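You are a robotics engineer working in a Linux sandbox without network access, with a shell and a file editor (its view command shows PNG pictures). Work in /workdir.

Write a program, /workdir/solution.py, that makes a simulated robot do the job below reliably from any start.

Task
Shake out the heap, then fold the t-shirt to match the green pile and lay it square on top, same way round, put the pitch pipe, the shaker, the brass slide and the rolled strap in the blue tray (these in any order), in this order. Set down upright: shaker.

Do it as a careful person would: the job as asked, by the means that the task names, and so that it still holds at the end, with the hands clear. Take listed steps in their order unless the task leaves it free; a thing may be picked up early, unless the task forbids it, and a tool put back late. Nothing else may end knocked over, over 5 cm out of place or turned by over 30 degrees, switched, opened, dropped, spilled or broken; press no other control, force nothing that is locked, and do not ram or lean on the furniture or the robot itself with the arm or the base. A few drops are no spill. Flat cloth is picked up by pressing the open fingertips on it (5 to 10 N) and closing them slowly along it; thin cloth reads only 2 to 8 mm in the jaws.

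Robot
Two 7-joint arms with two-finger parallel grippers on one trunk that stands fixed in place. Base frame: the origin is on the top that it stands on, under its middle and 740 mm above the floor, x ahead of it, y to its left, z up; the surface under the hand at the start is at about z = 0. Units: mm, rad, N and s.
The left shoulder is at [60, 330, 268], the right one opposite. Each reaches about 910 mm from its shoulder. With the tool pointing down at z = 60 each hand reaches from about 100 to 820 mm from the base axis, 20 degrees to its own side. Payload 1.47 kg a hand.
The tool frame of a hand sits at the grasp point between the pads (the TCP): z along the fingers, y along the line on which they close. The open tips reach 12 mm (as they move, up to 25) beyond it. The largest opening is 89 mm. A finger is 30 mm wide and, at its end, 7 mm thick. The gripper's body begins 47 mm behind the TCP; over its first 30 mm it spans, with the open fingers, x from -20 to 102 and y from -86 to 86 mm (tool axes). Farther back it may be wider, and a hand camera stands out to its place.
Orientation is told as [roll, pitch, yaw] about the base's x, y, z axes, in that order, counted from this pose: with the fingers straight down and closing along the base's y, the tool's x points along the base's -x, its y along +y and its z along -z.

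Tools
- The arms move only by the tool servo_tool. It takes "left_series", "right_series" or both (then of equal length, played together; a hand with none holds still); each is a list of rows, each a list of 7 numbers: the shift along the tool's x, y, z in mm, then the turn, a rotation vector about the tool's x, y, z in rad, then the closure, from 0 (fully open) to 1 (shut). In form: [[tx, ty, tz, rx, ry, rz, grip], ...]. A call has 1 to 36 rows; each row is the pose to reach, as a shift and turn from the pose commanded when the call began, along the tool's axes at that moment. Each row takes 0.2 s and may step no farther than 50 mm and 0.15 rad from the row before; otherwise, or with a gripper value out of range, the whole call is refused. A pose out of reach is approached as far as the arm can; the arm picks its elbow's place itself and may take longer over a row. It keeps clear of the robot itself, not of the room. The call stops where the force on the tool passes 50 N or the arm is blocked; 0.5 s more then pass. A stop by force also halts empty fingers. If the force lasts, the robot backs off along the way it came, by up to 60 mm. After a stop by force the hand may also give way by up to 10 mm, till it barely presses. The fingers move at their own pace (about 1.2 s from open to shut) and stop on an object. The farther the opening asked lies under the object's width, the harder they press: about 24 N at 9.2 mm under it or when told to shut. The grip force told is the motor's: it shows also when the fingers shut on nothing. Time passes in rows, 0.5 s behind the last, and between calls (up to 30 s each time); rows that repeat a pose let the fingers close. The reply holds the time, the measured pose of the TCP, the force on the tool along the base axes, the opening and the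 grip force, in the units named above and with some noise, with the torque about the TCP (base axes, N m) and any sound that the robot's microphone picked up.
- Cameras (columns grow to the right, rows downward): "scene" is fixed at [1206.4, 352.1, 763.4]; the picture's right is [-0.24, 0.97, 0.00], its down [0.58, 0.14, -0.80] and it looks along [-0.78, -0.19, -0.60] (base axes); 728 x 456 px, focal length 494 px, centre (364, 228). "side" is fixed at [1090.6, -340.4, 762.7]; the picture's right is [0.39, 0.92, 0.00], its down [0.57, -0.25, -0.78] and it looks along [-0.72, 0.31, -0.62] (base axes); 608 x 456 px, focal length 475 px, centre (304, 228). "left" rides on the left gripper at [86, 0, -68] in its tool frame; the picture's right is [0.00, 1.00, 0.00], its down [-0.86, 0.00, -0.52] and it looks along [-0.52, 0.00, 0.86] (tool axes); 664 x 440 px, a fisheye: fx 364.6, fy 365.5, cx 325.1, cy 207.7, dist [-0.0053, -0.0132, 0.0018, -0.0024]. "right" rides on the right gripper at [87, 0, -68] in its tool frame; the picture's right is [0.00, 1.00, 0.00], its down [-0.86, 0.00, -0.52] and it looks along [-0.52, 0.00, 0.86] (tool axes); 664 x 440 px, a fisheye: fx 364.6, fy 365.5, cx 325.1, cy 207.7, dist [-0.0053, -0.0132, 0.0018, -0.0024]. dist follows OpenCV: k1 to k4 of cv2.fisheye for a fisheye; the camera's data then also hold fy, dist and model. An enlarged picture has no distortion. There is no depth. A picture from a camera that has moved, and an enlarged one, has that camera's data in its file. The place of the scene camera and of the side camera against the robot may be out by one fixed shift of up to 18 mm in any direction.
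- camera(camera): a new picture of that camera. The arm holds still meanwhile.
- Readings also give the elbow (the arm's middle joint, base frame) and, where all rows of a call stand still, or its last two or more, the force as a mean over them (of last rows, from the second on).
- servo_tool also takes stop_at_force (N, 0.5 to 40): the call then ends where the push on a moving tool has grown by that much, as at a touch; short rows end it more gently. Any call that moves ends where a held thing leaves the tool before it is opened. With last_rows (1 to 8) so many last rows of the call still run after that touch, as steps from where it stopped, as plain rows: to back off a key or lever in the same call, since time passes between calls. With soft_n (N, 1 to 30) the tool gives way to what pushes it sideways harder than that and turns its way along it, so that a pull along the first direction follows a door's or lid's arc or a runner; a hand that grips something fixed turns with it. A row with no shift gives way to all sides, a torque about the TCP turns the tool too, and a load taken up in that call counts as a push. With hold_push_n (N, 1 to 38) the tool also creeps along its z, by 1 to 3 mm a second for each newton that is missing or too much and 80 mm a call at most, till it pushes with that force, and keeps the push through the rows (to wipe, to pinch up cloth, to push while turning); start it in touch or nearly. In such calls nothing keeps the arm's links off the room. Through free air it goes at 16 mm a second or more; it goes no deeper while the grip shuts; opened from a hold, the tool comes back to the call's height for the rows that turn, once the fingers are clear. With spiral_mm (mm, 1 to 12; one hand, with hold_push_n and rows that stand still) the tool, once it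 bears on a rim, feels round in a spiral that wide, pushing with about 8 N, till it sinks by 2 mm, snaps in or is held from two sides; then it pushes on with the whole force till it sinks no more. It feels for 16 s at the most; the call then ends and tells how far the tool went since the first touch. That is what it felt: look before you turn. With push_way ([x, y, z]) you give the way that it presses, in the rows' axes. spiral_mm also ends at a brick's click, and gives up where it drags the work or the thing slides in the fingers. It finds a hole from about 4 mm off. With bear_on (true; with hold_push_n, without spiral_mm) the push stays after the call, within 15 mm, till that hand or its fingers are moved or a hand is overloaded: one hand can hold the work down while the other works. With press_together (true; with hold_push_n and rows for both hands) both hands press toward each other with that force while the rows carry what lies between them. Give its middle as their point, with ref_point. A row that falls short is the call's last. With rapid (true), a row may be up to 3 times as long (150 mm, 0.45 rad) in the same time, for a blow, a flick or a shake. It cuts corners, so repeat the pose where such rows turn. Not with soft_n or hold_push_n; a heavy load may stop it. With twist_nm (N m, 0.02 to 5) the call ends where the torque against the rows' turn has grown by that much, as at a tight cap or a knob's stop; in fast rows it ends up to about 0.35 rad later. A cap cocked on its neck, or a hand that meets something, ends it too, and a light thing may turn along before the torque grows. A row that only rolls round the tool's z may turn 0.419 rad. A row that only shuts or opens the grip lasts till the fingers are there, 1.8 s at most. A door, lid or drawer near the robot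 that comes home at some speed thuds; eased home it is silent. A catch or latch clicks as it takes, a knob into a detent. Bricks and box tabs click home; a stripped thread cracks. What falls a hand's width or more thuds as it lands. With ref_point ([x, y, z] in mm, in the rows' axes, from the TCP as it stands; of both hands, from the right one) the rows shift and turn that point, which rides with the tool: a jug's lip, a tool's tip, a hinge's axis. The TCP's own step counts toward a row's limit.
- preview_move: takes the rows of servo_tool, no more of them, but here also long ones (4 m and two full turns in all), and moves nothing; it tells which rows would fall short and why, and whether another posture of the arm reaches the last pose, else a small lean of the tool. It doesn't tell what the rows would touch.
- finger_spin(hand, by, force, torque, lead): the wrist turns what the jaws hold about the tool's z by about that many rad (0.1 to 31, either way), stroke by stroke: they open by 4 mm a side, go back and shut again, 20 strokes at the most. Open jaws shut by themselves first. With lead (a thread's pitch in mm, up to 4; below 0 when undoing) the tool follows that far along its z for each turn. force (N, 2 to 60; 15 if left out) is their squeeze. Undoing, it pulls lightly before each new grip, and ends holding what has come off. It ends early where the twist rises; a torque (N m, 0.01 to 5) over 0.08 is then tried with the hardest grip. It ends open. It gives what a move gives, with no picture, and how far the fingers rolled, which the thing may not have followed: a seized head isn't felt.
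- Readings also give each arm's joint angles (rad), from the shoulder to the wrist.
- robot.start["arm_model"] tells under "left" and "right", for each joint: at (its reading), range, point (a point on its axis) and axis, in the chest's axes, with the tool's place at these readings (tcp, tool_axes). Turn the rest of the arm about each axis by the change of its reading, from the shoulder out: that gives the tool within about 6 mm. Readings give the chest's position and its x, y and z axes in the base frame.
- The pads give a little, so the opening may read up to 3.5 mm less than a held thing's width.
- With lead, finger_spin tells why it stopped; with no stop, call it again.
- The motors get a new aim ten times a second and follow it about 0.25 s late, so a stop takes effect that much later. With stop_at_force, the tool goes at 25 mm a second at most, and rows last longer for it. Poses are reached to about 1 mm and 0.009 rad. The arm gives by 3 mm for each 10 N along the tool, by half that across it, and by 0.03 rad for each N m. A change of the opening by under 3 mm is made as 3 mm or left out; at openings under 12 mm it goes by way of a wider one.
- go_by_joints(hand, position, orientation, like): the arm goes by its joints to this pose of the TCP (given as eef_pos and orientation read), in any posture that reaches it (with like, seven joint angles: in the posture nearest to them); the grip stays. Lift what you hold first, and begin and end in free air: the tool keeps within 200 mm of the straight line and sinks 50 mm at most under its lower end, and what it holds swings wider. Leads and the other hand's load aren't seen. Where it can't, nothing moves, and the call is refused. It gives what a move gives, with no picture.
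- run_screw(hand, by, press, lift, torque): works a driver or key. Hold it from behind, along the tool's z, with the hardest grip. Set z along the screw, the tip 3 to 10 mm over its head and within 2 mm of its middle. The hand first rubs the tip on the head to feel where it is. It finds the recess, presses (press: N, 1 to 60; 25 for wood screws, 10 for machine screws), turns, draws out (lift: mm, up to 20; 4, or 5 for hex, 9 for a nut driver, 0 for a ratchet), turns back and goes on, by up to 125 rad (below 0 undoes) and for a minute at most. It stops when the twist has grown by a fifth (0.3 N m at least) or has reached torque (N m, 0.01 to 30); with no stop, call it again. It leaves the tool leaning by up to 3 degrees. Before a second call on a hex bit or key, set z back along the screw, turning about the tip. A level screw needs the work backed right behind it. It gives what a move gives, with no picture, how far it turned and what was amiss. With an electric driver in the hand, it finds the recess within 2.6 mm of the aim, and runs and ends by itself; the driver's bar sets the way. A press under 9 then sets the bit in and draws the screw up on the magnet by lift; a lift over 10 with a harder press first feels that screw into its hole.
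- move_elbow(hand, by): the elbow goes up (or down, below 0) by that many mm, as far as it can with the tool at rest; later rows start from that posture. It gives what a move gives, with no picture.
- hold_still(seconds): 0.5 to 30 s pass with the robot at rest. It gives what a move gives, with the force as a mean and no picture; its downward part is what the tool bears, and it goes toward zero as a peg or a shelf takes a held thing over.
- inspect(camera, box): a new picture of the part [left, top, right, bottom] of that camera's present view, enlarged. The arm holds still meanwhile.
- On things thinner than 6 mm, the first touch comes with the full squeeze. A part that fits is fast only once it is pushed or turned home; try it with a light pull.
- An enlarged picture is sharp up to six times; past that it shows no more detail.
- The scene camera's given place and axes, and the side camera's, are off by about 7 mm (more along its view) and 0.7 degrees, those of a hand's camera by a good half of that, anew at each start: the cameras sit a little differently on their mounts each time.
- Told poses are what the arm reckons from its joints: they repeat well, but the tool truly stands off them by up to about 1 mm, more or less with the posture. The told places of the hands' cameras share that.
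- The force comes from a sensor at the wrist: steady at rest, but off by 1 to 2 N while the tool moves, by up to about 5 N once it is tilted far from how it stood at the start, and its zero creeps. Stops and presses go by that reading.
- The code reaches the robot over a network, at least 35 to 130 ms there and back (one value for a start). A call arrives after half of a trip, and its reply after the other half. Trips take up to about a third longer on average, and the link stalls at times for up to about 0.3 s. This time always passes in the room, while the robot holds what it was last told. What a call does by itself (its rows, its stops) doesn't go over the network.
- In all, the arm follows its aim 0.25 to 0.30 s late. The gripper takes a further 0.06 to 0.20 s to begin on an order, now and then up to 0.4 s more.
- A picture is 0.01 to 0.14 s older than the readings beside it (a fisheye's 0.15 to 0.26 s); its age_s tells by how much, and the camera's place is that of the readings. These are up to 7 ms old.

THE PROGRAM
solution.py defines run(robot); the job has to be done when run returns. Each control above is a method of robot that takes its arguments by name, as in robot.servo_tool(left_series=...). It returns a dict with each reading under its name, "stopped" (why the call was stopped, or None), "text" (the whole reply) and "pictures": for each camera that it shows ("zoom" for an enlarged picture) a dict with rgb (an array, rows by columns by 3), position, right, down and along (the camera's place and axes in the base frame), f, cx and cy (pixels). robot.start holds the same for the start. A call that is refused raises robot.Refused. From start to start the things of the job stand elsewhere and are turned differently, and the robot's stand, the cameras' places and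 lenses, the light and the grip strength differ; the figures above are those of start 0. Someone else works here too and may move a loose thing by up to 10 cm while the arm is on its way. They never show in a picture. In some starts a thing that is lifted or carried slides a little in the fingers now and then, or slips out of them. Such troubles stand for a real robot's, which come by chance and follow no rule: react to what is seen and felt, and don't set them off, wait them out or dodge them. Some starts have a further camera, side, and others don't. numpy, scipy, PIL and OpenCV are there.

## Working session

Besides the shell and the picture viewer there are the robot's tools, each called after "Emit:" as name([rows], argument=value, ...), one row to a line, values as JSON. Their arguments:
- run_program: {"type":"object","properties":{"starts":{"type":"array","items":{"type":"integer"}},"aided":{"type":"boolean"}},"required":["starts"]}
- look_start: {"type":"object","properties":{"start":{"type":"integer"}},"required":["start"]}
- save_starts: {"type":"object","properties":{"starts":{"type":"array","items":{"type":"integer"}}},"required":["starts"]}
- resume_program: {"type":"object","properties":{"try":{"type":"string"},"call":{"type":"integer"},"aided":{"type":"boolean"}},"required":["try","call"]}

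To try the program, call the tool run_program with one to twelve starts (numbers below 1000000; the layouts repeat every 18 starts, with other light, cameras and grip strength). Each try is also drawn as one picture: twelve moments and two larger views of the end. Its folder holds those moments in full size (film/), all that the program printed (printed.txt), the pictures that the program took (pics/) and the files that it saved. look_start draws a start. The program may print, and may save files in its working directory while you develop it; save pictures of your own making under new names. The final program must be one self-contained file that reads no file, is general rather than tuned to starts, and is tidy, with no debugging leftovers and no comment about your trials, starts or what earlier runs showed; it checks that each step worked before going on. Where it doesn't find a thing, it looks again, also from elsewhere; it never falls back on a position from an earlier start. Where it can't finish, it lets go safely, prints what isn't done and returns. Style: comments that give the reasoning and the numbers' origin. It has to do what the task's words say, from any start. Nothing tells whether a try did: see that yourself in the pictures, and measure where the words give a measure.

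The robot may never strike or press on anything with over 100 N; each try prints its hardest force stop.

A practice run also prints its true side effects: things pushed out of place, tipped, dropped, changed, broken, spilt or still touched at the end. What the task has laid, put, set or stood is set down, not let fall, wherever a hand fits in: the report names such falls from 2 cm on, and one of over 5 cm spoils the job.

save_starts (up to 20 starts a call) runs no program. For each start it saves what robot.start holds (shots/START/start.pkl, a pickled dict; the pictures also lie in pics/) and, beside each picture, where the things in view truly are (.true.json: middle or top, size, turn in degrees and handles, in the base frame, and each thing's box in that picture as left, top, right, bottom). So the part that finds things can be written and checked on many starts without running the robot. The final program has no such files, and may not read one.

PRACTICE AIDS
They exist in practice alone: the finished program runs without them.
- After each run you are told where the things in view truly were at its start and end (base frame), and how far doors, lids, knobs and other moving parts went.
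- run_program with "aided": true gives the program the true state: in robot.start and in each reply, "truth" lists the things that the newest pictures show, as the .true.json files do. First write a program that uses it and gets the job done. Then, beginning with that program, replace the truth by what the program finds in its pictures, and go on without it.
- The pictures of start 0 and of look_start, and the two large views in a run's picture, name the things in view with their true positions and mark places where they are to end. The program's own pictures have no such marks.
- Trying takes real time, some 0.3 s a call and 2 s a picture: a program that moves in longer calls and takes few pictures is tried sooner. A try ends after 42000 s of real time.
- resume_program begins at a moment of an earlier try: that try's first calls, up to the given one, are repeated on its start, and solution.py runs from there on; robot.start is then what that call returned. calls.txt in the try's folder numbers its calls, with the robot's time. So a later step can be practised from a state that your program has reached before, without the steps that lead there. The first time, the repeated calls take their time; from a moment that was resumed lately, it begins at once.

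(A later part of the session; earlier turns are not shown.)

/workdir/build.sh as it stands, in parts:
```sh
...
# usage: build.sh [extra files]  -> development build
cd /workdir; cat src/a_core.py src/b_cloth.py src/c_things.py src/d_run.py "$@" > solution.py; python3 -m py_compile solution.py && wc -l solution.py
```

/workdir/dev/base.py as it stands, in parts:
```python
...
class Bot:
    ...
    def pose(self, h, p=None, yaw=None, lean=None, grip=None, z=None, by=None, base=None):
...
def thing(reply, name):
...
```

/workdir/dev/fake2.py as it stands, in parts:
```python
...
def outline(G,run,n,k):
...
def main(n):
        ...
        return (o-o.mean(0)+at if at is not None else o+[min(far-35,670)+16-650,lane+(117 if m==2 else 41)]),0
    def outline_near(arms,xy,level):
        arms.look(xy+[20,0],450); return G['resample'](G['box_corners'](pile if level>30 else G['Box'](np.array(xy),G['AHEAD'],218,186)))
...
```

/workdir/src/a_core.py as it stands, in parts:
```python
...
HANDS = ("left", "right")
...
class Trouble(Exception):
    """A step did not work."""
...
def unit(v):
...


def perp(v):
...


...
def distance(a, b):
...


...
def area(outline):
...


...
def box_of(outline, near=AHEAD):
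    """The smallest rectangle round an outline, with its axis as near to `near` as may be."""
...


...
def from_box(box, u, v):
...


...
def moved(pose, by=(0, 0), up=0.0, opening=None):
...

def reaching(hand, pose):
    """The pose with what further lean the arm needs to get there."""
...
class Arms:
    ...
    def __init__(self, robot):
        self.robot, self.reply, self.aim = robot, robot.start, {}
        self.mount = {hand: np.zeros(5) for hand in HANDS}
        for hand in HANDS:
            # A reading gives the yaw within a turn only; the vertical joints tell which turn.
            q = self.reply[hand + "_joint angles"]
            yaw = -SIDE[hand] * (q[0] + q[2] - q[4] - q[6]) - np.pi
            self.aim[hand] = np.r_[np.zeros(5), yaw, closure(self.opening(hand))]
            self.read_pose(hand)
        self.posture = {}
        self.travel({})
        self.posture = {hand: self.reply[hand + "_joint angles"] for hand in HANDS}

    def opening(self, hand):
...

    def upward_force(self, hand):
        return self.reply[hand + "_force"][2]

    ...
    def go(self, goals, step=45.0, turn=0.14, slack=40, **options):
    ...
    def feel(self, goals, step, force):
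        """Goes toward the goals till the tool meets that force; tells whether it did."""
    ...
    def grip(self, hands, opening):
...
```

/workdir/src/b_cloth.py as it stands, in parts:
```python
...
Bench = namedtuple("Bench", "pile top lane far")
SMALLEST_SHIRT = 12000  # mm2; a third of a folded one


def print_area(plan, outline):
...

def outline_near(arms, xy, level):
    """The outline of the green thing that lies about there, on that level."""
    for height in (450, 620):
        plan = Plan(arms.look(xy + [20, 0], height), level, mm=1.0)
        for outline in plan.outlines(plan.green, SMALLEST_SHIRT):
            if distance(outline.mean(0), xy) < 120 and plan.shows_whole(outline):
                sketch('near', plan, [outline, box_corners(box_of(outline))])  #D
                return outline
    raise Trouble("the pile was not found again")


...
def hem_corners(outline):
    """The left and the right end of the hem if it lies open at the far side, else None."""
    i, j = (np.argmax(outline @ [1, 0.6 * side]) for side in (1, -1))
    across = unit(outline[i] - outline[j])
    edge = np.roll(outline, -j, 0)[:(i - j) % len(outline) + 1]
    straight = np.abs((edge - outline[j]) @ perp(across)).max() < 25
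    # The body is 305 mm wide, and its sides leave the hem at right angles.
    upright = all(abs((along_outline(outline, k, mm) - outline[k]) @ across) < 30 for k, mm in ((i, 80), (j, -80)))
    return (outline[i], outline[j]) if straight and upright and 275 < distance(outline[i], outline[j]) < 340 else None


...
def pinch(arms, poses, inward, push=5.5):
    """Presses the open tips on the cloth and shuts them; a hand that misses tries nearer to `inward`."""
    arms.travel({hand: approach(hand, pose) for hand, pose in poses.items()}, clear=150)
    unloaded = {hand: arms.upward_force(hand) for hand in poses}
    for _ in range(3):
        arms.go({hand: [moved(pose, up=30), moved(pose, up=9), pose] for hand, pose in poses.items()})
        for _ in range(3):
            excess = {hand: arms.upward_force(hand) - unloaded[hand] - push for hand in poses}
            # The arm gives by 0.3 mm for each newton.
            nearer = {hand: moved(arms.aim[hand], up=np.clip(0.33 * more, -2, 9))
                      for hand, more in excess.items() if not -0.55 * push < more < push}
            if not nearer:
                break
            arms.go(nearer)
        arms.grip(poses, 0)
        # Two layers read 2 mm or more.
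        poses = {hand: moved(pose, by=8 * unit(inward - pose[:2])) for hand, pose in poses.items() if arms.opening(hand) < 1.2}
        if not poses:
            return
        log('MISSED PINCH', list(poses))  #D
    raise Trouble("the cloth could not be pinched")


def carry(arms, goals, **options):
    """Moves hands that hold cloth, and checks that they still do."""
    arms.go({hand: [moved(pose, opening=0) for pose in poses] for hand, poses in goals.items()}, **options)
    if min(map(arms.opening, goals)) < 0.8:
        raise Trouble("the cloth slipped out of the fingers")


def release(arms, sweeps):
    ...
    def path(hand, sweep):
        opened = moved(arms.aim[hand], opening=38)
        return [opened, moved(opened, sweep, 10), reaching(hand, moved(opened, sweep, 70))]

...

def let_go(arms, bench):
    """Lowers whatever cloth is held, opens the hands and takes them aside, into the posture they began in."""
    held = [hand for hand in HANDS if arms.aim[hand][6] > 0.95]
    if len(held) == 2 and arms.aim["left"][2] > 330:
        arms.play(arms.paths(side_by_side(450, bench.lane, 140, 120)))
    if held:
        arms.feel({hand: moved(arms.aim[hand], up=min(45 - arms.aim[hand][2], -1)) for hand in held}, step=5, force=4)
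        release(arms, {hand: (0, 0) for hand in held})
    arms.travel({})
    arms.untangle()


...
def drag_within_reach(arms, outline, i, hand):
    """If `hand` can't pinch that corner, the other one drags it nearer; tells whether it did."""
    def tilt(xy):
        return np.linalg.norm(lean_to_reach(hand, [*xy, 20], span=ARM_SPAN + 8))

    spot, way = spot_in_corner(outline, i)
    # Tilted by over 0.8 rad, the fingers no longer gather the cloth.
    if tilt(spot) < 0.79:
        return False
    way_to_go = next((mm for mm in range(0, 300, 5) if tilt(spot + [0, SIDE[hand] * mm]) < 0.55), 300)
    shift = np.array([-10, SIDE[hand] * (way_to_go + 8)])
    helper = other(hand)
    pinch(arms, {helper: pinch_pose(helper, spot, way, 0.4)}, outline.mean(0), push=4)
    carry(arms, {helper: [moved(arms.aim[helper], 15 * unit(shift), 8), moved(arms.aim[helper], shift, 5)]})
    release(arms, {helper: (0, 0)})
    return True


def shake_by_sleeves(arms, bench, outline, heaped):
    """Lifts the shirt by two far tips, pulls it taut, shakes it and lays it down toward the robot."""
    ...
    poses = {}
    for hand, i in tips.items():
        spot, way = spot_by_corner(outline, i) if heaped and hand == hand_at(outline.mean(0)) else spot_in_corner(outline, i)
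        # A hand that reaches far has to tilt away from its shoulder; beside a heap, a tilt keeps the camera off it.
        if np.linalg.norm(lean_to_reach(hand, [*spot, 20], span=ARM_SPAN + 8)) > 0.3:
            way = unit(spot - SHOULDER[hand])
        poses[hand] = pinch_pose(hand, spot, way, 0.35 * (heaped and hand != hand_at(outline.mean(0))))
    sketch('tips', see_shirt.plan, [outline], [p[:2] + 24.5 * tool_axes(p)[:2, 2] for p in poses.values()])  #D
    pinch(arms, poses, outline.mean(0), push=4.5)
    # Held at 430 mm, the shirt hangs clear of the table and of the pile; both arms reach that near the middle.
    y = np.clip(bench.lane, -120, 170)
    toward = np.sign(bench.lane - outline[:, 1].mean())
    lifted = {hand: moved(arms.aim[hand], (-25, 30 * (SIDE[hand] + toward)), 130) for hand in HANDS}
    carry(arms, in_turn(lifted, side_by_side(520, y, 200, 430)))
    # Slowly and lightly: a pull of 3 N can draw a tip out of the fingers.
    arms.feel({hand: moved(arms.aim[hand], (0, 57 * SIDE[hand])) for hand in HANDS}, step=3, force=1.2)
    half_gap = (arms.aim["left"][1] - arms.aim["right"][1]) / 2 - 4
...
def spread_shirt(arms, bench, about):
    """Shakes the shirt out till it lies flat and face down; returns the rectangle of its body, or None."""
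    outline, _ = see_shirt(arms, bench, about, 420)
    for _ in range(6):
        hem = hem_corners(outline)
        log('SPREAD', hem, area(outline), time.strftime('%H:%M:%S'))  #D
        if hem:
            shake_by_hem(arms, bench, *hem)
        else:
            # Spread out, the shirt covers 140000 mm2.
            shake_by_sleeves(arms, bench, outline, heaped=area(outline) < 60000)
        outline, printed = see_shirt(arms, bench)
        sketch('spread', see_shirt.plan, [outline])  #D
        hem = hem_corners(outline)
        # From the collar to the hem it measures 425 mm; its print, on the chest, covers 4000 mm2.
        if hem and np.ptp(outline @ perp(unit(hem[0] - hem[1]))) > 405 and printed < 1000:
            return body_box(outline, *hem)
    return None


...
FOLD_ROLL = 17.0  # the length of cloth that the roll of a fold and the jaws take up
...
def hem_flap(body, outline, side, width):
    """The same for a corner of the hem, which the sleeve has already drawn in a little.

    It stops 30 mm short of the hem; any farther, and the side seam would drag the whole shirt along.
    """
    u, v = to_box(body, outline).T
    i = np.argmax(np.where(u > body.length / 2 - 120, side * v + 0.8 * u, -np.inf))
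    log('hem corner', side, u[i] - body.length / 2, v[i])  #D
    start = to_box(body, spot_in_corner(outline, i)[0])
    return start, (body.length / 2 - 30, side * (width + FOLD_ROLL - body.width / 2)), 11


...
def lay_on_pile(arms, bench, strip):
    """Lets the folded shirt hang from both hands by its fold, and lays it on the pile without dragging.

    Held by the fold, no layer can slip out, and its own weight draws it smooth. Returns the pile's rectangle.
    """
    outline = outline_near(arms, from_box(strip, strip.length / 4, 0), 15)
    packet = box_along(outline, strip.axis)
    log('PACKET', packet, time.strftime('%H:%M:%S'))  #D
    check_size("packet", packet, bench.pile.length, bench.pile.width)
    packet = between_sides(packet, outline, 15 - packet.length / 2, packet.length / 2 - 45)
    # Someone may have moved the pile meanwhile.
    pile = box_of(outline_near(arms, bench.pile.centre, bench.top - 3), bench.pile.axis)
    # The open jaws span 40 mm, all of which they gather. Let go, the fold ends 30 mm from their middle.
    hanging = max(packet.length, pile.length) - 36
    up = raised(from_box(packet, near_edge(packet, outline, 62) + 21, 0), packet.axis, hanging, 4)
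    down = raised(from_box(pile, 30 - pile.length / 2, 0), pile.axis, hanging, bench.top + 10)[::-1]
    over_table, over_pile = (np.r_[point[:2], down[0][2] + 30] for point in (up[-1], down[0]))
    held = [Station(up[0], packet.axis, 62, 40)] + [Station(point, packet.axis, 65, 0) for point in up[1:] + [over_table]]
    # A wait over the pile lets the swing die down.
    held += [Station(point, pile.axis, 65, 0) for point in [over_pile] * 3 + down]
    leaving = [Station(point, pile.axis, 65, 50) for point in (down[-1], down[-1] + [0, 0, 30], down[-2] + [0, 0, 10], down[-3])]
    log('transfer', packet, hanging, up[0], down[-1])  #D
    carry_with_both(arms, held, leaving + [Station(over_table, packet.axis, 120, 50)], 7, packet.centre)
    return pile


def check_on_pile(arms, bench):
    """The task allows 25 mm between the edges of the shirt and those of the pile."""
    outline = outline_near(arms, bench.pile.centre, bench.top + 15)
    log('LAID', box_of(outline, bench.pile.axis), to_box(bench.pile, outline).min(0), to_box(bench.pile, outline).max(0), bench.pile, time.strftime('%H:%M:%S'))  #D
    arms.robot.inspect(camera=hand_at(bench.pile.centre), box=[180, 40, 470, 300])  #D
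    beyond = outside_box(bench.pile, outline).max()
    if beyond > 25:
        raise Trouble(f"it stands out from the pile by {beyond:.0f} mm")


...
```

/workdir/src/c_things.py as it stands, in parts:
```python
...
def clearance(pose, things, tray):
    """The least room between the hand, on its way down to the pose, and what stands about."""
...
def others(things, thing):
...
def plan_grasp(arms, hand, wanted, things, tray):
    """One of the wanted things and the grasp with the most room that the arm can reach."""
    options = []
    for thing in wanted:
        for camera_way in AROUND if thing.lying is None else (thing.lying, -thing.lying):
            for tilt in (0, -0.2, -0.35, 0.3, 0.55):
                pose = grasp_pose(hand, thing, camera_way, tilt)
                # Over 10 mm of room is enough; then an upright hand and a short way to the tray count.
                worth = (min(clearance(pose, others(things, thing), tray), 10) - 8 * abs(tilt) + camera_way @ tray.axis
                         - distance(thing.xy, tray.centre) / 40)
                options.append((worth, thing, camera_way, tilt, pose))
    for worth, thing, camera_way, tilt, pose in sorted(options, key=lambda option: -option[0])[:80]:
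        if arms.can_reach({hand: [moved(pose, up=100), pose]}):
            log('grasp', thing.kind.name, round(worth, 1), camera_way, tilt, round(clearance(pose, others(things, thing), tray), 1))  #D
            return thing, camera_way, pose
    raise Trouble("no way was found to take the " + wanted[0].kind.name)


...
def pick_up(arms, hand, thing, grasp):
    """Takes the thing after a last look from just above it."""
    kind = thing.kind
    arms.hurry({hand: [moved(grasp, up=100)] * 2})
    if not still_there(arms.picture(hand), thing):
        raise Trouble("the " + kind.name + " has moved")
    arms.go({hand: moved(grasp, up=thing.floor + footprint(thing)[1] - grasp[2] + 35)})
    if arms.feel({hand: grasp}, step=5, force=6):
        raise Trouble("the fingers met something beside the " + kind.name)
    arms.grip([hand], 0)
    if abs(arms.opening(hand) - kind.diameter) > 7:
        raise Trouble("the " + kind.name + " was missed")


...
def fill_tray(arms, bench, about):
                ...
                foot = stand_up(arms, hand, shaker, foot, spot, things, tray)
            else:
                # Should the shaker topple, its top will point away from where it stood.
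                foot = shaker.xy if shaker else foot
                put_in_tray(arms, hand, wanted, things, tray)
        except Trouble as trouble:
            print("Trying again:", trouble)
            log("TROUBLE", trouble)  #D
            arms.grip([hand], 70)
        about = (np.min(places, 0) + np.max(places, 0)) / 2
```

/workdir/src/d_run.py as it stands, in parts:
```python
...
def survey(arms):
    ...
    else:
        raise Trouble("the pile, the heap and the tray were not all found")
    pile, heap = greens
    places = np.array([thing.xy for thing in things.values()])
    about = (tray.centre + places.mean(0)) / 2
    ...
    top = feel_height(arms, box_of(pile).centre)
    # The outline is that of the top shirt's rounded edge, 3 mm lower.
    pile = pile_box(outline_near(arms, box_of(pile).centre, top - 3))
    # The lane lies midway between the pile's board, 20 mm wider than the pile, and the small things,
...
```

```bash
cd /workdir && cp -r src src_017 && grep -n -A32 "^transfer" runs/017_start182/log.txt | cut -c1-420; echo; grep -n -A12 "^transfer" runs/017_start192/log.txt | cut -c1-330
```

```text
87:transfer Box(centre=array([571.59, -96.66]), axis=array([0.99, 0.15]), length=236.6484581031749, width=178.03425660388524) 200.6484581031749 [ 486.25 -109.52    4.  ] [ 210.9  -476.54   58.5 ]
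88-  t=155.7 dt=1.5 wall=5 n=3 {'rapid': True} l:[333.1, 580.8, 380.9] e=3 F[-0.3, 0.0, -0.4] w=88.7 E[38, 279, 561] r:[329.7, -579.9, 380.1] e=0 F[0.1, 0.4, -0.8] w=88.7 E[-23, -358, 553]
89-HOLD 0.14 (-1, 0.15, 0) 0.13 (-1, 0.42, 0)
90-  t=160.3 dt=4.6 wall=9 n=9 {'rapid': True} l:[476.0, -46.5, 130.1] e=1 F[-0.2, 0.1, 0.0] w=40.3 E[62, 84, 434] r:[495.9, -174.3, 133.5] e=2 F[0.1, 0.1, -0.4] w=40.3 E[143, -314, 553]
91-  t=161.7 dt=1.4 wall=50 n=4  l:[477.3, -46.3, 32.6] e=2 F[-0.6, 0.1, 4.7] w=40.9 E[76, 63, 397] r:[496.7, -174.5, 35.2] e=3 F[-0.4, -0.2, 3.0] w=40.3 E[202, -303, 527]
92-  t=163.6 dt=1.9 wall=226 n=1  l:[478.3, -46.1, 34.3] e=4 F[0.1, -0.5, 6.6] w=7.6 E[75, 63, 399] r:[497.9, -174.2, 36.6] e=5 F[0.4, 0.5, 5.3] w=6.8 E[201, -304, 527]
93-  t=172.5 dt=8.9 wall=662 n=34  l:[221.3, -404.9, 126.2] e=43 F[-0.8, -3.2, -0.8] w=7.2 E[107, 69, 403] r:[227.2, -543.7, 115.2] e=30 F[0.1, 3.6, 0.0] w=6.5 E[-12, -371, 553] left hand out of reach, approached as far as the arm can: row 33 (row 33: the arm would meet the other arm; short by 12.0 mm and 0.0 rad)
94-RETRY lay_on_pile a move fell short
95-  t=174.7 dt=2.2 wall=191 n=17 {'stop_at_force': 4} l:[220.9, -405.6, 98.3] e=53 F[-0.8, -3.1, -0.1] w=7.2 E[92, 61, 391] r:[228.1, -544.0, 91.0] e=46 F[0.3, 2.5, 2.9] w=6.5 E[13, -376, 558] stopped in row 8 (right hand): the force on the tool changed by as much as was asked; the commanded pose now lies on the row's line, as far along as the tool got
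96-  t=177.3 dt=2.6 wall=179 n=4  l:[222.0, -404.1, 167.5] e=2 F[-0.5, 0.0, -0.1] w=38.3 E[74, 67, 406] r:[227.8, -544.3, 160.9] e=0 F[-0.5, 0.5, -0.2] w=38.3 E[-43, -361, 546]
97-  t=181.0 dt=3.7 wall=19 n=11 {'rapid': True} l:[333.3, 579.0, 385.4] e=6 F[0.0, 0.2, -0.4] w=88.7 E[68, 617, 342] r:[329.9, -580.9, 379.9] e=1 F[0.0, 0.2, -0.3] w=88.7 E[-46, -404, 535]
98-  t=189.4 dt=2.0 wall=6 n=7 {'rapid': True} l:[329.4, 579.6, 380.1] e=1 F[0.1, 0.1, -0.4] w=88.7 E[-25, 359, 552] r:[496.6, -99.6, 356.7] e=2 F[0.0, 0.4, -0.8] w=88.7 E[43, -316, 564]
99-  t=191.8 dt=2.4 wall=7 n=4 {'rapid': True} l:[329.4, 579.8, 380.0] e=1 F[0.0, 0.1, -0.4] w=88.7 E[-25, 359, 552] r:[498.7, -100.6, 526.8] e=1 F[-0.2, 0.1, -0.7] w=88.7 E[89, -305, 562]
100-RETRY lay_on_pile the pile was not found again
101-  t=194.0 dt=2.2 wall=6 n=6 {'rapid': True} l:[329.6, 579.6, 379.8] e=1 F[0.3, 0.3, -0.4] w=88.7 E[-28, 357, 551] r:[329.0, -580.0, 379.1] e=1 F[-0.7, 0.2, -0.4] w=88.7 E[-23, -353, 553]
102-  t=197.8 dt=2.1 wall=6 n=7 {'rapid': True} l:[329.7, 580.6, 380.7] e=1 F[0.3, -0.2, -0.2] w=88.7 E[-28, 358, 551] r:[498.7, -101.6, 353.5] e=3 F[-0.1, 0.4, -0.5] w=88.7 E[46, -316, 565]
103-  t=199.6 dt=1.8 wall=6 n=4 {'rapid': True} l:[329.9, 580.3, 380.8] e=1 F[0.7, 0.2, -0.3] w=88.7 E[-28, 358, 551] r:[499.7, -102.1, 524.0] e=3 F[-0.1, 0.5, -0.8] w=88.7 E[89, -305, 562]
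104-RETRY lay_on_pile the pile was not found again
105-  t=202.5 dt=2.9 wall=9 n=6 {'rapid': True} l:[329.7, 580.5, 380.8] e=1 F[0.3, 0.1, -0.2] w=88.7 E[-28, 358, 551] r:[331.1, -580.1, 380.7] e=1 F[-0.3, 0.5, -0.4] w=88.7 E[-20, -352, 553]
106-FAILED the pile was not found again
107-  t=206.2 dt=1.1 wall=3 n=2 {'rapid': True} l:[329.8, 580.2, 380.1] e=0 F[0.2, 0.2, -0.1] w=88.7 E[-28, 358, 551] r:[329.9, -579.7, 379.8] e=0 F[-0.1, 0.2, -0.5] w=88.7 E[-27, -359, 551]
108-  t=209.7 dt=1.9 wall=6 n=6 {'rapid': True} l:[303.2, 246.8, 355.5] e=1 F[-0.2, -0.5, 0.2] w=88.7 E[-179, 340, 445] r:[329.8, -580.1, 380.1] e=0 F[-0.1, 0.3, -0.6] w=88.7 E[-27, -359, 551]
109-   see ('pitch', 0.5, [191.0, 269.0], None) ('shake', 0.5, [174.0, 188.0], None) ('brass', 3.8, [144.0, 612.0], array([0., 1.])) ('brass', 0.8, [272.0, 269.0], None) ('rolle', 0.5, [257.0, 176.0], None)
110-SKETCH 12 things [  40.   -130.69] (680, 760) 00:39:52
111-   err
112-grasp brass slide 7.7 [1. 0.] 0 26.8
113-  t=211.3 dt=1.6 wall=4 n=3 {'rapid': True} l:[271.8, 269.5, 146.0] e=1 F[0.4, 0.0, 0.0] w=41.6 E[-135, 340, 491]
114-   there brass slide 0.93
115-  t=212.4 dt=1.1 wall=3 n=2  l:[271.6, 269.7, 84.6] e=1 F[0.4, 0.0, -0.1] w=41.6 E[-93, 337, 523]
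116-  t=214.6 dt=2.2 wall=7 n=8 {'stop_at_force': 6} l:[272.4, 269.4, 46.4] e=1 F[0.1, 0.2, -0.3] w=41.6 E[-40, 330, 548]
117-  t=216.0 dt=1.4 wall=6 n=1  l:[272.6, 269.5, 46.6] e=1 F[0.3, 0.3, 0.3] w=24.5 E[-38, 331, 548]
118-  t=218.4 dt=2.4 wall=12 n=9  l:[440.2, 229.3, 90.6] e=1 F[0.1, 0.2, -1.0] w=23.9 E[105, 315, 561]
119-  t=222.3 dt=3.9 wall=19 n=16 {'stop_at_force': 3} l:[440.7, 229.6, 50.5] e=6 F[0.4, 0.2, 0.3] w=23.9 E[138, 317, 555] stopped in row 16 (left hand): the force on the tool changed by as much as was asked; the commanded pose now lies on the row's line, as far along as the tool got

101:transfer Box(centre=array([611.08,  16.1 ]), axis=array([1.  , 0.04]), length=230.91590017490984, width=174.21292429813056) 194.91590017490984 [520.27  12.44   4.  ] [ 257.5  -417.48   57.1 ]
102-  t=193.1 dt=2.4 wall=7 n=3 {'rapid': True} l:[329.7, 582.0, 380.5] e=2 F[-0.2, -0.2, -0.2] w=88.9 E[51, 265, 558] r:[329.0, -579.7, 379.6] e=1 F[0.2, -0.8, -0.1] w=88.9 E[46, -270, 559]
103-HOLD 0.63 (1, 0.78, -0.4) 0.04 (-1, 0.15, 0)
104-  t=198.8 dt=5.7 wall=10 n=10 {'rapid': True} l:[523.2, 81.9, 133.3] e=2 F[0.1, -0.4, -0.6] w=40.0 E[236, 378, 504] r:[523.2, -51.1, 130.7] e=1 F[0.2, -0.6, -0.1] w=40.5 E[111, -113, 465]
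105-  t=200.2 dt=1.4 wall=48 n=4  l:[523.8, 82.7, 34.4] e=3 F[-1.8, -0.2, 5.2] w=40.5 E[282, 387, 457] r:[524.3, -49.9, 33.6] e=4 F[-0.9, 0.0, 5.1] w=40.7 E[132, -88, 426]
106-  t=202.5 dt=2.3 wall=173 n=1  l:[524.8, 81.7, 34.9] e=3 F[0.1, -1.9, 4.7] w=6.4 E[282, 387, 457] r:[525.1, -49.7, 35.0] e=6 F[1.1, 0.9, 7.0] w=8.4 E[132, -88, 426]
107-  t=209.9 dt=7.4 wall=476 n=34  l:[233.2, -347.6, 88.8] e=4 F[1.0, -3.0, 2.4] w=5.9 E[184, 132, 452] r:[285.5, -477.2, 88.1] e=4 F[0.4, 4.2, 10.3] w=7.3 E[92, -210, 539]
108-  t=214.9 dt=5.0 wall=84 n=21  l:[710.4, 148.4, 309.7] e=2 F[-0.3, -0.8, 0.0] w=49.9 E[299, 383, 437] r:[716.1, -102.4, 308.1] e=1 F[-0.1, -0.7, -0.3] w=49.9 E[262, -190, 436]
109-  t=217.6 dt=2.7 wall=8 n=10 {'rapid': True} l:[330.1, 581.5, 380.6] e=2 F[-0.1, -0.2, -0.2] w=88.9 E[51, 268, 559] r:[292.8, -384.4, 355.6] e=1 F[0.1, -0.7, -0.2] w=88.4 E[-125, -160, 429]
110-SKETCH 13 near [  60. -850.] (740, 1700) 00:39:23
111-LAID Box(centre=array([ 330.57, -384.04]), axis=array([0.92, 0.38]), length=218.02657936346583, width=197.26788888483117) [-107.84  -99.09] [111.76  98.16] Box(centre=array([ 329.45, -385.47]), axis=array([0.91, 0.41]), length=217.5034656671187, width=180.35495692845404) 00:39:23
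112-  t=220.4 dt=2.8 wall=7 n=5 {'rapid': True} l:[356.7, 341.5, 356.8] e=1 F[0.3, -0.1, 0.0] w=88.9 E[-77, 133, 444] r:[329.4, -579.3, 379.8] e=1 F[0.2, -0.8, 0.0] w=88.4 E[27, -284, 561]
113-   see ('pitch', 0.4, [237.0, 367.0], None) ('shake', 0.5, [231.0, 289.0], None) ('brass', 0.8, [298.0, 381.0], None) ('brass', 3.5, [195.0, 707.0], array([0., 1.])) ('rolle', 0.5, [307.0, 288.0], None)
```

```bash
cd /workdir && grep -n -E "grasp|TROUBLE|meet|short" runs/017_start181/log.txt | cut -c1-330 | head -50; grep -h "^HOLD" runs/01[567]_start*/log.txt | sort | uniq -c | sort -rn | head -60
```

```text
108:grasp brass slide 7.5 [1. 0.] 0 18.0
127:grasp rolled strap 6.9 [1. 0.] 0 45.4
131:  t=238.7 dt=1.2 wall=4 n=8 {'stop_at_force': 6} l:[257.8, 331.0, 68.0] e=32 F[0.1, -0.3, 0.1] w=63.3 E[-108, 267, 506] left hand out of reach, approached as far as the arm can: row 2 (row 2: the arm would meet the robot's body; short by 3.0 mm and 0.0 rad)
133:TROUBLE the rolled strap was missed
143:grasp rolled strap 6.9 [1. 0.] 0 45.2
147:  t=249.3 dt=1.1 wall=4 n=8 {'stop_at_force': 6} l:[256.7, 332.5, 68.9] e=33 F[0.0, -0.2, -0.1] w=62.7 E[-110, 261, 502] left hand out of reach, approached as far as the arm can: row 2 (row 2: the arm would meet the robot's body; short by 4.0 mm and 0.0 rad)
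149:TROUBLE the rolled strap was missed
159:grasp rolled strap 6.9 [1. 0.] 0 45.5
163:  t=260.2 dt=1.4 wall=5 n=8 {'stop_at_force': 6} l:[256.9, 332.0, 65.8] e=30 F[0.1, -0.3, 0.0] w=63.6 E[-103, 264, 508] left hand out of reach, approached as far as the arm can: row 3 (row 3: the arm would meet the robot's body; short by 6.0 mm and 0.0 rad)
165:TROUBLE the rolled strap was missed
175:grasp rolled strap 6.9 [1. 0.] 0 45.7
179:  t=270.8 dt=1.0 wall=3 n=8 {'stop_at_force': 6} l:[256.5, 332.0, 69.0] e=33 F[0.0, -0.4, -0.2] w=63.3 E[-109, 264, 504] left hand out of reach, approached as far as the arm can: row 2 (row 2: the arm would meet the robot's body; short by 4.0 mm and 0.0 rad)
181:TROUBLE the rolled strap was missed
191:grasp rolled strap 6.9 [1. 0.] 0 45.5
195:  t=281.7 dt=1.0 wall=3 n=8 {'stop_at_force': 6} l:[257.3, 332.1, 69.6] e=34 F[-0.2, -0.2, 0.0] w=62.4 E[-109, 263, 504] left hand out of reach, approached as far as the arm can: row 2 (row 2: the arm would meet the robot's body; short by 4.0 mm and 0.0 rad)
197:TROUBLE the rolled strap was missed
207:grasp rolled strap 6.9 [1. 0.] 0 45.3
211:  t=292.0 dt=1.0 wall=3 n=8 {'stop_at_force': 6} l:[257.2, 332.1, 70.8] e=35 F[0.0, -0.3, -0.1] w=62.7 E[-112, 262, 500] left hand out of reach, approached as far as the arm can: row 2 (row 2: the arm would meet the robot's body; short by 5.0 mm and 0.0 rad)
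213:TROUBLE the rolled strap was missed
223:grasp rolled strap 6.9 [1. 0.] 0 45.3
227:  t=302.9 dt=1.4 wall=4 n=8 {'stop_at_force': 6} l:[256.7, 331.3, 67.5] e=32 F[0.0, -0.1, 0.1] w=63.3 E[-106, 264, 504] left hand out of reach, approached as far as the arm can: row 3 (row 3: the arm would meet the robot's body; short by 7.0 mm and 0.0 rad)
229:TROUBLE the rolled strap was missed
239:grasp rolled strap 6.9 [1. 0.] 0 45.5
243:  t=313.4 dt=1.0 wall=3 n=8 {'stop_at_force': 6} l:[256.7, 332.1, 68.9] e=33 F[0.0, -0.2, -0.1] w=63.3 E[-110, 261, 503] left hand out of reach, approached as far as the arm can: row 2 (row 2: the arm would meet the robot's body; short by 4.0 mm and 0.0 rad)
245:TROUBLE the rolled strap was missed
255:grasp rolled strap 6.9 [1. 0.] 0 45.7
259:  t=324.7 dt=2.0 wall=6 n=8 {'stop_at_force': 6} l:[255.6, 332.8, 66.1] e=31 F[0.2, 0.0, -0.2] w=63.3 E[-106, 256, 504] left hand out of reach, approached as far as the arm can: row 3 (row 3: the arm would meet the robot's body; short by 6.0 mm and 0.0 rad)
261:TROUBLE the rolled strap was missed
271:grasp rolled strap 6.9 [1. 0.] 0 45.4
290:grasp pitch pipe 4.0 [1. 0.] -0.2 17.8
309:grasp shaker 3.3 [1. 0.] -0.2 31.1
     32 HOLD 0.04 (-1, 0.15, 0) 0.04 (-1, 0.15, 0)
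      4 HOLD 0.13 (-1, 0.42, 0) 0.04 (-1, 0.15, 0)
      3 HOLD 0.04 (-1, 0.15, 0) 0.09 (-1, 0.3, 0)
      2 HOLD 0.63 (1, 0.78, -0.4) 0.04 (-1, 0.15, 0)
      2 HOLD 0.23 (1, 0.78, 0) 0.04 (-1, 0.15, 0)
      2 HOLD 0.04 (-1, 0.15, 0) 0.2 (-1, 0.15, 0)
      2 HOLD 0.04 (-1, 0.15, 0) 0.16 (-1, 0.15, 0)
      2 HOLD 0.04 (-1, 0.15, 0) 0.08 (-1, 0.15, 0)
      1 HOLD 0.53 (-1, 0.42, -0.4) 0.04 (-1, 0.15, 0)
      1 HOLD 0.49 (-1, 0.3, -0.4) 0.04 (-1, 0.15, 0)
      1 HOLD 0.24 (1, 0.6, 0) 0.09 (-1, 0.3, 0)
      1 HOLD 0.14 (1, 0.45, 0) 0.04 (-1, 0.15, 0)
      1 HOLD 0.14 (-1, 0.15, 0) 0.13 (-1, 0.42, 0)
      1 HOLD 0.09 (-1, 0.3, 0) 0.2 (1, 0.6, 0)
      1 HOLD 0.09 (-1, 0.3, 0) 0.18 (1, 0.6, 0)
      1 HOLD 0.04 (-1, 0.15, 0) 0.58 (1, 0.6, 0.4)
      1 HOLD 0.04 (-1, 0.15, 0) 0.54 (1, 0.45, 0.4)
      1 HOLD 0.04 (-1, 0.15, 0) 0.53 (-1, 0.42, 0.4)
      1 HOLD 0.04 (-1, 0.15, 0) 0.25 (-1, 0.3, 0)
      1 HOLD 0.04 (-1, 0.15, 0) 0.14 (1, 0.45, 0)
      1 HOLD 0.04 (-1, 0.15, 0) 0.13 (-1, 0.42, 0)
      1 HOLD 0.04 (-1, 0.15, 0) 0.1 (-1, 0.15, 0)
      1 HOLD 0.04 (-1, 0.15, 0) 0.06 (-1, 0.15, 0)
```

```bash
cd /workdir && cat dev/pinches.py; timeout 100 python3 dev/pinches.py 016 017 | cut -c1-220 | head -60
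```

```text
import re,glob,sys
for d in sorted(g for r in sys.argv[1:] for g in glob.glob(f'runs/{r}_start*')):
    L=open(d+'/log.txt').read().split('\n'); out=[]; prev={}; stage='S'; pend={}
    for l in L:
        if l.startswith('LAID') or l.startswith('FAILED'): break
        if l.startswith('SPREAD'): stage='H' if 'array' in l else 'S'; out.append('|')
        if l.startswith('sleeve'): stage='v'
        if l.startswith('hem corner'): stage='c'
        if l.startswith('half'): stage='F'
        if l.startswith('transfer'): stage='T'
        for m in re.finditer(r'([lr]):\[([-\d., ]+)\] e=\d+ F\[([-\d., ]+)\] w=([\d.]+)',l):
            h=m[1]; z=float(m[2].split(',')[2]); f=float(m[3].split(',')[2]); w=float(m[4])
            if h in pend:
                if w<15: pend[h][1]=min(pend[h][1],w)
                else: i,mn=pend.pop(h); out[i]+=f'>{mn}'
            if h in prev and prev[h][0]>20 and w<15 and z<50 and ' n=1 ' in l: out.append(f'{stage}{h}{prev[h][1]:.0f}N:{w}'); pend[h]=[len(out)-1,w]
            prev[h]=(w,f)
    print(d[5:],*out)
016_start144 | Sl5N:2.1>2.1 Sr5N:2.1>1.6 | Hl3N:4.8>4.8 Hr4N:4.4>3.9 cl3N:4.4>3.9 cl3N:5.3>5.3 vl3N:2.3>2.3 vl8N:4.4>3.9 Fl3N:2.3>2.3 Fr3N:2.3>2.3 Tl5N:6.9>6.4 Tr5N:7.1>6.9
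016_start145 | Sl2N:3.2>2.6 Sr4N:1.9>1.9 | Hl6N:5.8>5.8 Hr3N:2.6>2.6 cl5N:2.6>2.6 cr4N:2.9>2.9
016_start146 | Sl3N:2.5>1.9 Sr4N:1.9>1.6 | Hl3N:4.0>4.0 Hr4N:4.0>4.0 cr3N:5.3>5.3 cr6N:2.8>2.8 vr8N:2.5>2.5 vr9N:4.0>3.7 Fl4N:1.9>1.9 Fr5N:2.8>2.5 Tl6N:4.0>4.0 Tr8N:6.8>6.5
016_start147 | Sl2N:3.2 Sr2N:2.4
016_start148 | Sl2N:4.1>2.2 Sr4N:2.2>2.2 | Hl5N:4.4>4.1 Hr2N:3.3>3.3 vl8N:3.7>3.7 vl10N:4.1>3.7 cl6N:1.9>1.9 cl10N:6.3>3.3 Fl4N:2.2>2.2 Fr4N:5.5>4.8 Tl6N:7.0>6.7 Tr4N:7.8>6.3
016_start149 | Sl3N:2.5>2.5 Sr5N:3.1>2.8 | Hl3N:4.7>4.7 Hr3N:4.7>3.1 vl6N:3.7>3.1 vr10N:4.0>3.7 cl3N:1.9>1.9 cr3N:4.7>4.7 Fl4N:2.8>2.8 Fr5N:4.0>3.7 Tl3N:7.8>7.1 Tr5N:8.1>7.8
016_start150 | Sl2N:2.0>2.0 Sr2N:2.0>1.6 | Hl5N:3.6>3.2 Hr4N:3.6>3.6 cl5N:2.4>2.4 cr5N:2.8>2.8 vl5N:4.0>4.0 vr8N:3.2>3.2 Fl4N:4.0>2.0 Fr3N:3.2>3.2 Tl6N:7.2>6.4 Tr4N:8.0>7.6
016_start151 | Sl3N:3.6 Sr4N:2.0
016_start153 | Sl3N:2.1>2.1 Sr6N:2.1>2.1 | Hl4N:3.5>3.5 Hr3N:3.5>3.5 cl4N:3.5>3.5 cr4N:2.4>2.1 vl6N:3.5>3.5 vr6N:3.1>2.8 Fl3N:3.1>2.8 Fr4N:4.9>4.5 Tl5N:8.4>8.0 Tr4N:8.0>7.7
016_start155 | Sr3N:2.0>2.0 | Sl3N:3.2>2.7 Sr3N:2.0>2.0 | Hl2N:4.8>4.8 Hr5N:4.1>4.1 cr4N:2.4>2.4 cr3N:0.0>0.0 cr2N:2.4>1.5 vl6N:2.4>2.4 vr6N:4.8>4.8 Fl5N:2.0>2.0 Fr3N:3.6>3.6 Tl6N:8.0>8.0 Tr6N:8.0>6.8
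016_start156 | Sr2N:2.0>2.0 | Sl3N:3.2>3.2 Sr3N:2.8>2.4 | Hl4N:4.0>4.0 Hr4N:2.4>2.4 cl4N:2.8>2.8 cr3N:2.4>2.4 vl8N:3.2>2.8 vr9N:4.8>4.0 Fl4N:2.8>2.4 Fr4N:6.8>6.4 Tl8N:6.0>5.6 Tr4N:8.0>7.2
016_start160 | Sl2N:3.2>2.4 Sr7N:2.9>2.9 | Hl6N:4.5>4.5 Hr4N:2.9>2.9 cr5N:4.0>3.5 cr4N:2.4>2.4 vr7N:5.6>2.4 vr8N:4.8>4.5 Fl5N:4.5>2.4 Fr6N:5.6>4.8 Tl7N:6.4>6.1 Tr6N:9.1>8.3
017_start181 | Sl4N:3.6>2.5 Sr3N:2.0>2.0 | Hl6N:3.6>2.0 Hr3N:3.6>3.1 vl8N:4.8>2.5 vr10N:5.9>3.6 cl5N:3.9>3.9 cr3N:4.5>2.8 Fl4N:3.1>2.5 Fr4N:3.9>3.9 Tl5N:8.1>7.3 Tr5N:7.6>7.3
017_start182 | Sl3N:2.9>2.3 Sr4N:2.9>2.3 | Hl2N:5.2>5.2 Hr3N:2.9>2.9 vr2N:4.3>4.0 vr5N:3.2>3.2 cr5N:5.2>3.2 Fl4N:2.9>2.9 Fr2N:4.0>3.6 Tl5N:7.6>7.2 Tr3N:6.8>6.5
017_start183 | Sl2N:3.6>2.1 Sr4N:2.1>1.5 | Hl4N:4.4>2.5 Hr3N:4.4>4.4 vl8N:3.2>2.9 vl6N:4.8>4.4 cl3N:2.5>2.5 cl4N:5.5>5.1 Fl4N:2.9>2.9 Fr3N:4.0>3.6 Tl5N:7.6>7.2 Tr5N:8.4>7.6
017_start187 | Sl4N:2.8>2.8 Sr5N:3.2>3.2 | Hl4N:2.3>2.3 Hr4N:2.3>2.3 vl10N:4.4>2.8 vl10N:3.9>3.7 cl6N:3.9>3.7 cl4N:3.7>3.7 Fl3N:3.9>3.7 Fr4N:3.7>3.7 Tl6N:9.2>8.7 Tr5N:8.7>8.1
017_start188 | Sl2N:3.6>2.4 Sr5N:2.4>2.0 | Hl6N:4.3>4.1 Hr3N:5.2>5.2 vl8N:3.2>3.2 vl10N:4.3>4.1 cl7N:1.5>1.5 cl5N:4.1>4.1 Fl4N:3.6>3.6 Fr4N:4.3>4.1 Tl5N:8.0>6.9 Tr4N:9.7>9.2
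017_start190 | Sr2N:3.3>2.6 | Sl4N:4.0>3.6 Sr4N:4.3>4.0 | Hl5N:4.0>4.0 Hr4N:3.3>3.3 vl11N:4.3>4.0 vr6N:4.0>3.6 cl4N:1.3>1.3 Fl5N:4.3>4.3 Fr3N:5.6>5.0 Tl6N:8.2>7.6 Tr4N:7.9>7.6
017_start192 | Sr3N:2.0>2.0 | Sl2N:3.3>2.9 Sr2N:2.0>2.0 | Hl3N:4.4>2.9 Hr4N:3.3>3.3 vl7N:5.9>3.5 vr5N:4.8>2.9 cl2N:1.5>1.5 cr4N:4.4>4.0 Fl4N:2.4>2.4 Fr4N:2.9>2.4 Tl5N:6.4>5.9 Tr5N:8.4>7.3
017_start193 | Sl3N:2.1>2.1 Sr4N:2.1>2.1 | Hl5N:5.3>4.8 Hr6N:2.3>2.3 vl4N:3.2>3.2 vr10N:4.4>3.9 cl4N:2.8>2.8 cr6N:3.7>3.7 Fl5N:4.8>4.8 Fr3N:3.9>3.2 Tl4N:8.1>7.1 Tr4N:7.6>5.3
017_start194 | Sl2N:1.2>0.7 Sr2N:3.1>3.1 | Hl7N:4.1>3.6 Hr9N:4.1>3.6 | Sl7N:3.6>3.6 Sr6N:4.1>3.6 | Sl2N:4.3>4.1 Sr3N:3.6>3.6 | Sl3N:6.0>4.8 Sr6N:5.3>4.8 | Sl3N:4.1>4.1 Sr5N:4.8>2.4 | Sl3N:3.6>3.6 Sr6N:3.6>3.1
017_start195 | Sl2N:2.7>2.3 Sr7N:2.1>1.7 | Hl3N:4.0>3.6 Hr3N:5.2>2.7 vl8N:2.7>2.7 vl5N:2.3>2.3 cl4N:2.1>2.1 cl5N:4.4>4.4 Fl5N:3.6>2.7 Fr5N:3.1>2.7 Tl6N:8.4>8.0 Tr7N:8.0>6.3
017_start196 | Sl3N:2.0>2.0 Sr5N:3.1>2.7 | Hl5N:4.8>4.8 Hr4N:2.7>2.7 vr5N:4.4>4.4 vr3N:2.7>2.7 cr5N:2.4>2.4 cr3N:4.1>2.4 Fl4N:0.0>0.0 Fr3N:3.1>3.1 Fl4N:4.4>4.1 Tl6N:8.2>7.5 Tr4N:8.2>7.5
017_start197 | Sl2N:2.8>2.8 Sr2N:2.5>2.5 | Hl5N:2.8>2.8 Hr2N:2.8>2.8 vl11N:2.5>2.5 vl8N:5.3>3.1 cl5N:1.1>1.1 cl5N:2.8>2.8 cl3N:4.5>4.5 Fl6N:4.8>4.5 Fr4N:3.1>3.1 Tl6N:9.2>8.4 Tr3N:8.4>7.6
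```

```bash
cd /workdir && grep -h -E "^hem corner|^sleeve" runs/01[67]_start*/log.txt | grep "hem corner" | awk '{printf "%s %.0f %.0f | ", $3,$4,$5} END {print ""}'; for s in 182 195 190 187; do echo == $s; grep -E "^hem corner|^sleeve|STRIP|BODY" runs/017_start$s/log.txt | cut -c1-260; done
```

```text
1 -9 157 | -1 -5 -154 | 1 9 61 | -1 9 -72 | 1 -5 161 | -1 -5 -158 | 1 -8 160 | -1 -9 -159 | 1 9 75 | -1 9 -65 | 1 -43 141 | -1 -41 -136 | 1 -38 152 | -1 -32 -149 | 1 -3 161 | -1 -2 -158 | 1 10 81 | -1 -0 -70 | 1 -2 159 | -1 1 -155 | 1 5 32 | -1 -2 -82 | 1 -12 164 | -1 -7 -162 | 1 10 87 | -1 6 -70 | 1 -9 158 | -1 2 -153 | 1 7 33 | -1 -0 -64 | 1 -10 158 | -1 -6 -155 | 1 9 71 | -1 7 -81 | 1 -29 149 | -1 -33 -148 | 1 -9 99 | -1 -65 -158 | 1 -44 145 | -1 -45 -147 | 1 -45 145 | -1 -57 -147 | 1 -38 143 | -1 -38 -158 | 1 -42 140 | -1 4 -102 | 1 -35 142 | -1 -48 -154 | 1 -42 132 | -1 -49 -158 | 1 -38 147 | -1 -6 -119 | 1 -39 129 | -1 -45 -147 | 1 -45 136 | -1 -56 -148 | 
== 182
BODY Box(centre=array([ 425.82, -110.78]), axis=array([1.  , 0.01]), length=436.3569326798884, width=323.7316367099805) 23:41:41
sleeve 1 [124.9  214.39]
sleeve -1 [ 125.47 -211.63]
hem corner 1 -8.81731098588179 98.87880407159957
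hem corner -1 -64.86094788342913 -158.05840951056038
STRIP Box(centre=array([ 424.42, -107.97]), axis=array([1.  , 0.06]), length=440.11571270271907, width=167.94502348695846) [-1.38  2.81] [[88, -73], [86, -79], [80, -83], [78, -87], [78, -89], [86, -89], [101, -87]]
== 195
BODY Box(centre=array([446.95, 147.13]), axis=array([ 1., -0.]), length=430.08976922215896, width=322.637594908143) 23:43:03
sleeve 1 [124.4 191.7]
sleeve -1 [ 124.4 -210.3]
hem corner 1 -38.10022273368335 147.02677084560574
hem corner -1 -5.799903652386945 -118.73615477184144
STRIP Box(centre=array([448.97, 149.25]), axis=array([1.  , 0.04]), length=437.9805909563389, width=173.02248229393408) [2.01 2.13] [[93, -79], [91, -88], [87, -92], [87, -96], [86, -86], [82, -78], [78, -70]]
== 190
BODY Box(centre=array([470.42, -37.1 ]), axis=array([ 1.  , -0.02]), length=430.4404354132161, width=317.7079709023569) 23:52:03
sleeve 1 [125.19 182.05]
sleeve -1 [ 120.97 -209.17]
hem corner 1 -41.87094268815147 140.19499568293952
hem corner -1 3.748264346329762 -101.79824156258525
STRIP Box(centre=array([474.09, -43.21]), axis=array([ 1.  , -0.04]), length=432.6084543491917, width=173.3383126327939) [ 3.81 -6.02] [[81, -81], [83, -83], [85, -85], [88, -87], [90, -90], [92, -92], [94, -96]]
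== 187
BODY Box(centre=array([439.03, 264.19]), axis=array([1.  , 0.01]), length=441.57858660728186, width=321.26891024490226) 23:37:33
sleeve 1 [130.73 187.13]
sleeve -1 [ 122.47 -222.5 ]
hem corner 1 -45.22745253721939 144.77312992812452
hem corner -1 -57.481366795271896 -147.15938826529748
STRIP Box(centre=array([439.22, 269.46]), axis=array([1.  , 0.01]), length=437.94344549463074, width=167.5875952739985) [0.23 5.27] [[84, -82], [85, -85], [83, -83], [84, -84], [84, -84], [84, -82], [79, -81]]
```

```bash
cd /workdir && python3 - <<'EOF'
import re
def sub(path, old, new):
    s = open(path).read()
    assert s.count(old) == 1, (path, old, s.count(old))
    open(path, 'w').write(s.replace(old, new))
B='src/b_cloth.py'; A='src/a_core.py'; C='src/c_things.py'; D='src/d_run.py'
# 1 pinch
sub(B, '''    for _ in range(3):
        arms.go({hand: [moved(pose, up=30)''', '''    # Two layers read about 2 mm. Less than that makes a weak hold, which will do at the last try only.
    for least in (1.6, 1.6, 1.0):
        arms.go({hand: [moved(pose, up=30)''')
sub(B, '''            # The arm gives by 0.3 mm for each newton.
            nearer = {hand: moved(arms.aim[hand], up=np.clip(0.33 * more, -2, 9))
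                      for hand, more in excess.items() if not -0.55 * push < more < push}''',
'''            # Arm and cloth give by 0.4 mm for each newton.
            nearer = {hand: moved(arms.aim[hand], up=np.clip(0.4 * more, -2, 9))
                      for hand, more in excess.items() if not -0.45 * push < more < push}''')
sub(B, '''        # Two layers read 2 mm or more.
        poses = {hand: moved(pose, by=8 * unit(inward - pose[:2])) for hand, pose in poses.items() if arms.opening(hand) < 1.2}''',
'''        poses = {hand: moved(pose, by=8 * unit(inward - pose[:2])) for hand, pose in poses.items() if arms.opening(hand) < least}''')
sub(B, '''    if min(map(arms.opening, goals)) < 0.8:
        raise''', '''    if not all(map(arms.holds, goals)):
        raise''')
sub(B, "outline.mean(0), push=4)", "outline.mean(0), push=4.5)")
sub(B, "pinch(arms, poses, outline.mean(0), push=4.5)", "pinch(arms, poses, outline.mean(0), push=5)")
sub(A, '''    def upward_force(self, hand):''', '''    def holds(self, hand):
        """Whether the jaws are shut on something; shut on nothing, they read zero."""
        return self.aim[hand][6] > 0.95 and self.opening(hand) > 0.5

    def upward_force(self, hand):''')
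sub(B, '''    held = [hand for hand in HANDS if arms.aim[hand][6] > 0.95]
''', '''    held = list(filter(arms.holds, HANDS))
''')
sub(B, '''"""Lowers whatever cloth is held,''', '''"""Lowers whatever is held,''')
sub(B, "up=min(45 - arms.aim[hand][2], -1)", "up=min(35 - arms.aim[hand][2], -1)")
sub(B, "opened = moved(arms.aim[hand], opening=38)", "opened = moved(arms.aim[hand], opening=max(38, arms.opening(hand) + 12))")
sub(B, '''    straight = np.abs((edge - outline[j]) @ perp(across)).max() < 25
''', '''    straight = np.abs((edge - outline[j]) @ perp(across)).max() < 25
''')
sub(B, '''    return (outline[i], outline[j]) if straight and upright and 275 < distance(outline[i], outline[j]) < 340 else None''',
'''    wide = 275 < distance(outline[i], outline[j]) < 340
    return (outline[i], outline[j]) if straight and upright and wide and area(outline) > HEAPED else None''')
sub(B, '''SMALLEST_SHIRT = 12000  # mm2; a third of a folded one
''', '''SMALLEST_SHIRT = 12000  # mm2; a third of a folded one
HEAPED = 60000          # mm2; a heap covers less than this, a spread shirt 140000
''')
sub(B, '''            # Spread out, the shirt covers 140000 mm2.
            shake_by_sleeves(arms, bench, outline, heaped=area(outline) < 60000)''', '''            shake_by_sleeves(arms, bench, outline, heaped=area(outline) < HEAPED)''')
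# 2 messages
sub(B, "def outline_near(arms, xy, level):", "def outline_near(arms, name, xy, level):")
sub(B, 'raise Trouble("the pile was not found again")', 'raise Trouble("the " + name + " was not found again")')
sub(B, "outline_near(arms, from_box(strip", 'outline_near(arms, "folded shirt", from_box(strip')
sub(B, "outline_near(arms, bench.pile.centre, bench.top - 3)", 'outline_near(arms, "pile", bench.pile.centre, bench.top - 3)')
sub(B, "outline_near(arms, bench.pile.centre, bench.top + 15)", 'outline_near(arms, "pile", bench.pile.centre, bench.top + 15)')
sub(D, "outline_near(arms, box_of(pile)", 'outline_near(arms, "pile", box_of(pile)')
# 3 grasps
sub(C, '''                worth = (min(clearance(pose, others(things, thing), tray), 10) - 8 * abs(tilt) + camera_way @ tray.axis
                         - distance(thing.xy, tray.centre) / 40)
''', '''                worth = (min(clearance(pose, others(things, thing), tray), 10) - 8 * abs(tilt) + camera_way @ tray.axis
                         - distance(thing.xy, tray.centre) / 40 - 6 * doubts(pose))
''')
sub(C, '''    """One of the wanted things and the grasp with the most room that the arm can reach."""
''', '''    """One of the wanted things and the grasp with the most room that the arm can reach."""
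    def doubts(pose):
        """A grasp at the very limit of the arm may fall short; one that is called for again has failed."""
        strained = distance(reaching(hand, pose)[3:5], pose[3:5]) > 0
        return strained + sum(distance(pose[:2], old[:2]) < 10 and distance(pose[3:5], old[3:5]) < 0.1 for old in arms.grasps)

''')
sub(C, '''            return thing, camera_way, pose
''', '''            arms.grasps.append(pose)
            return thing, camera_way, pose
''')
sub(A, "self.robot, self.reply, self.aim = robot, robot.start, {}", "self.robot, self.reply, self.aim, self.grasps = robot, robot.start, {}, []")
sub(C, '''    if arms.feel({hand: grasp}, step=5, force=6):
        raise Trouble("the fingers met something beside the " + kind.name)''', '''    if arms.feel({hand: grasp}, step=5, force=6) or arms.aim[hand][2] > grasp[2] + 5:
        raise Trouble("the fingers did not get down beside the " + kind.name)''')
sub(C, '''            arms.grip([hand], 70)
''', '''            let_go(arms, bench)
''')
# 4 hem flap
sub(B, "side * v + 0.8 * u, -np.inf))", "side * v + 0.3 * u, -np.inf))")
sub(B, '''    return start, (body.length / 2 - 30, side * (width + FOLD_ROLL - body.width / 2)), 11''',
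'''    # A corner that is drawn back from the hem has slack in it; one that has flipped over with the sleeve has none.
    reach = min(side * v[i] + 0.7 * (body.length / 2 - u[i]) + 5, body.width / 2)
    return start, (body.length / 2 - 30, side * (width + FOLD_ROLL - reach)), 11''')
EOF
sed -i 's/def outline_near(arms,xy,level)/def outline_near(arms,name,xy,level)/' dev/fake2.py
grep -h "^SPREAD" runs/01[4567]_start*/log.txt | grep array | sed -E 's/.*\)\) ([0-9.]+) .*/\1/' | sort -n | head -8
```

```text
46108.080281957344
86942.90519423428
89206.40591513022
89946.31269746264
91545.2221905629
91595.69751500982
91799.728608237
92157.11442132361
```

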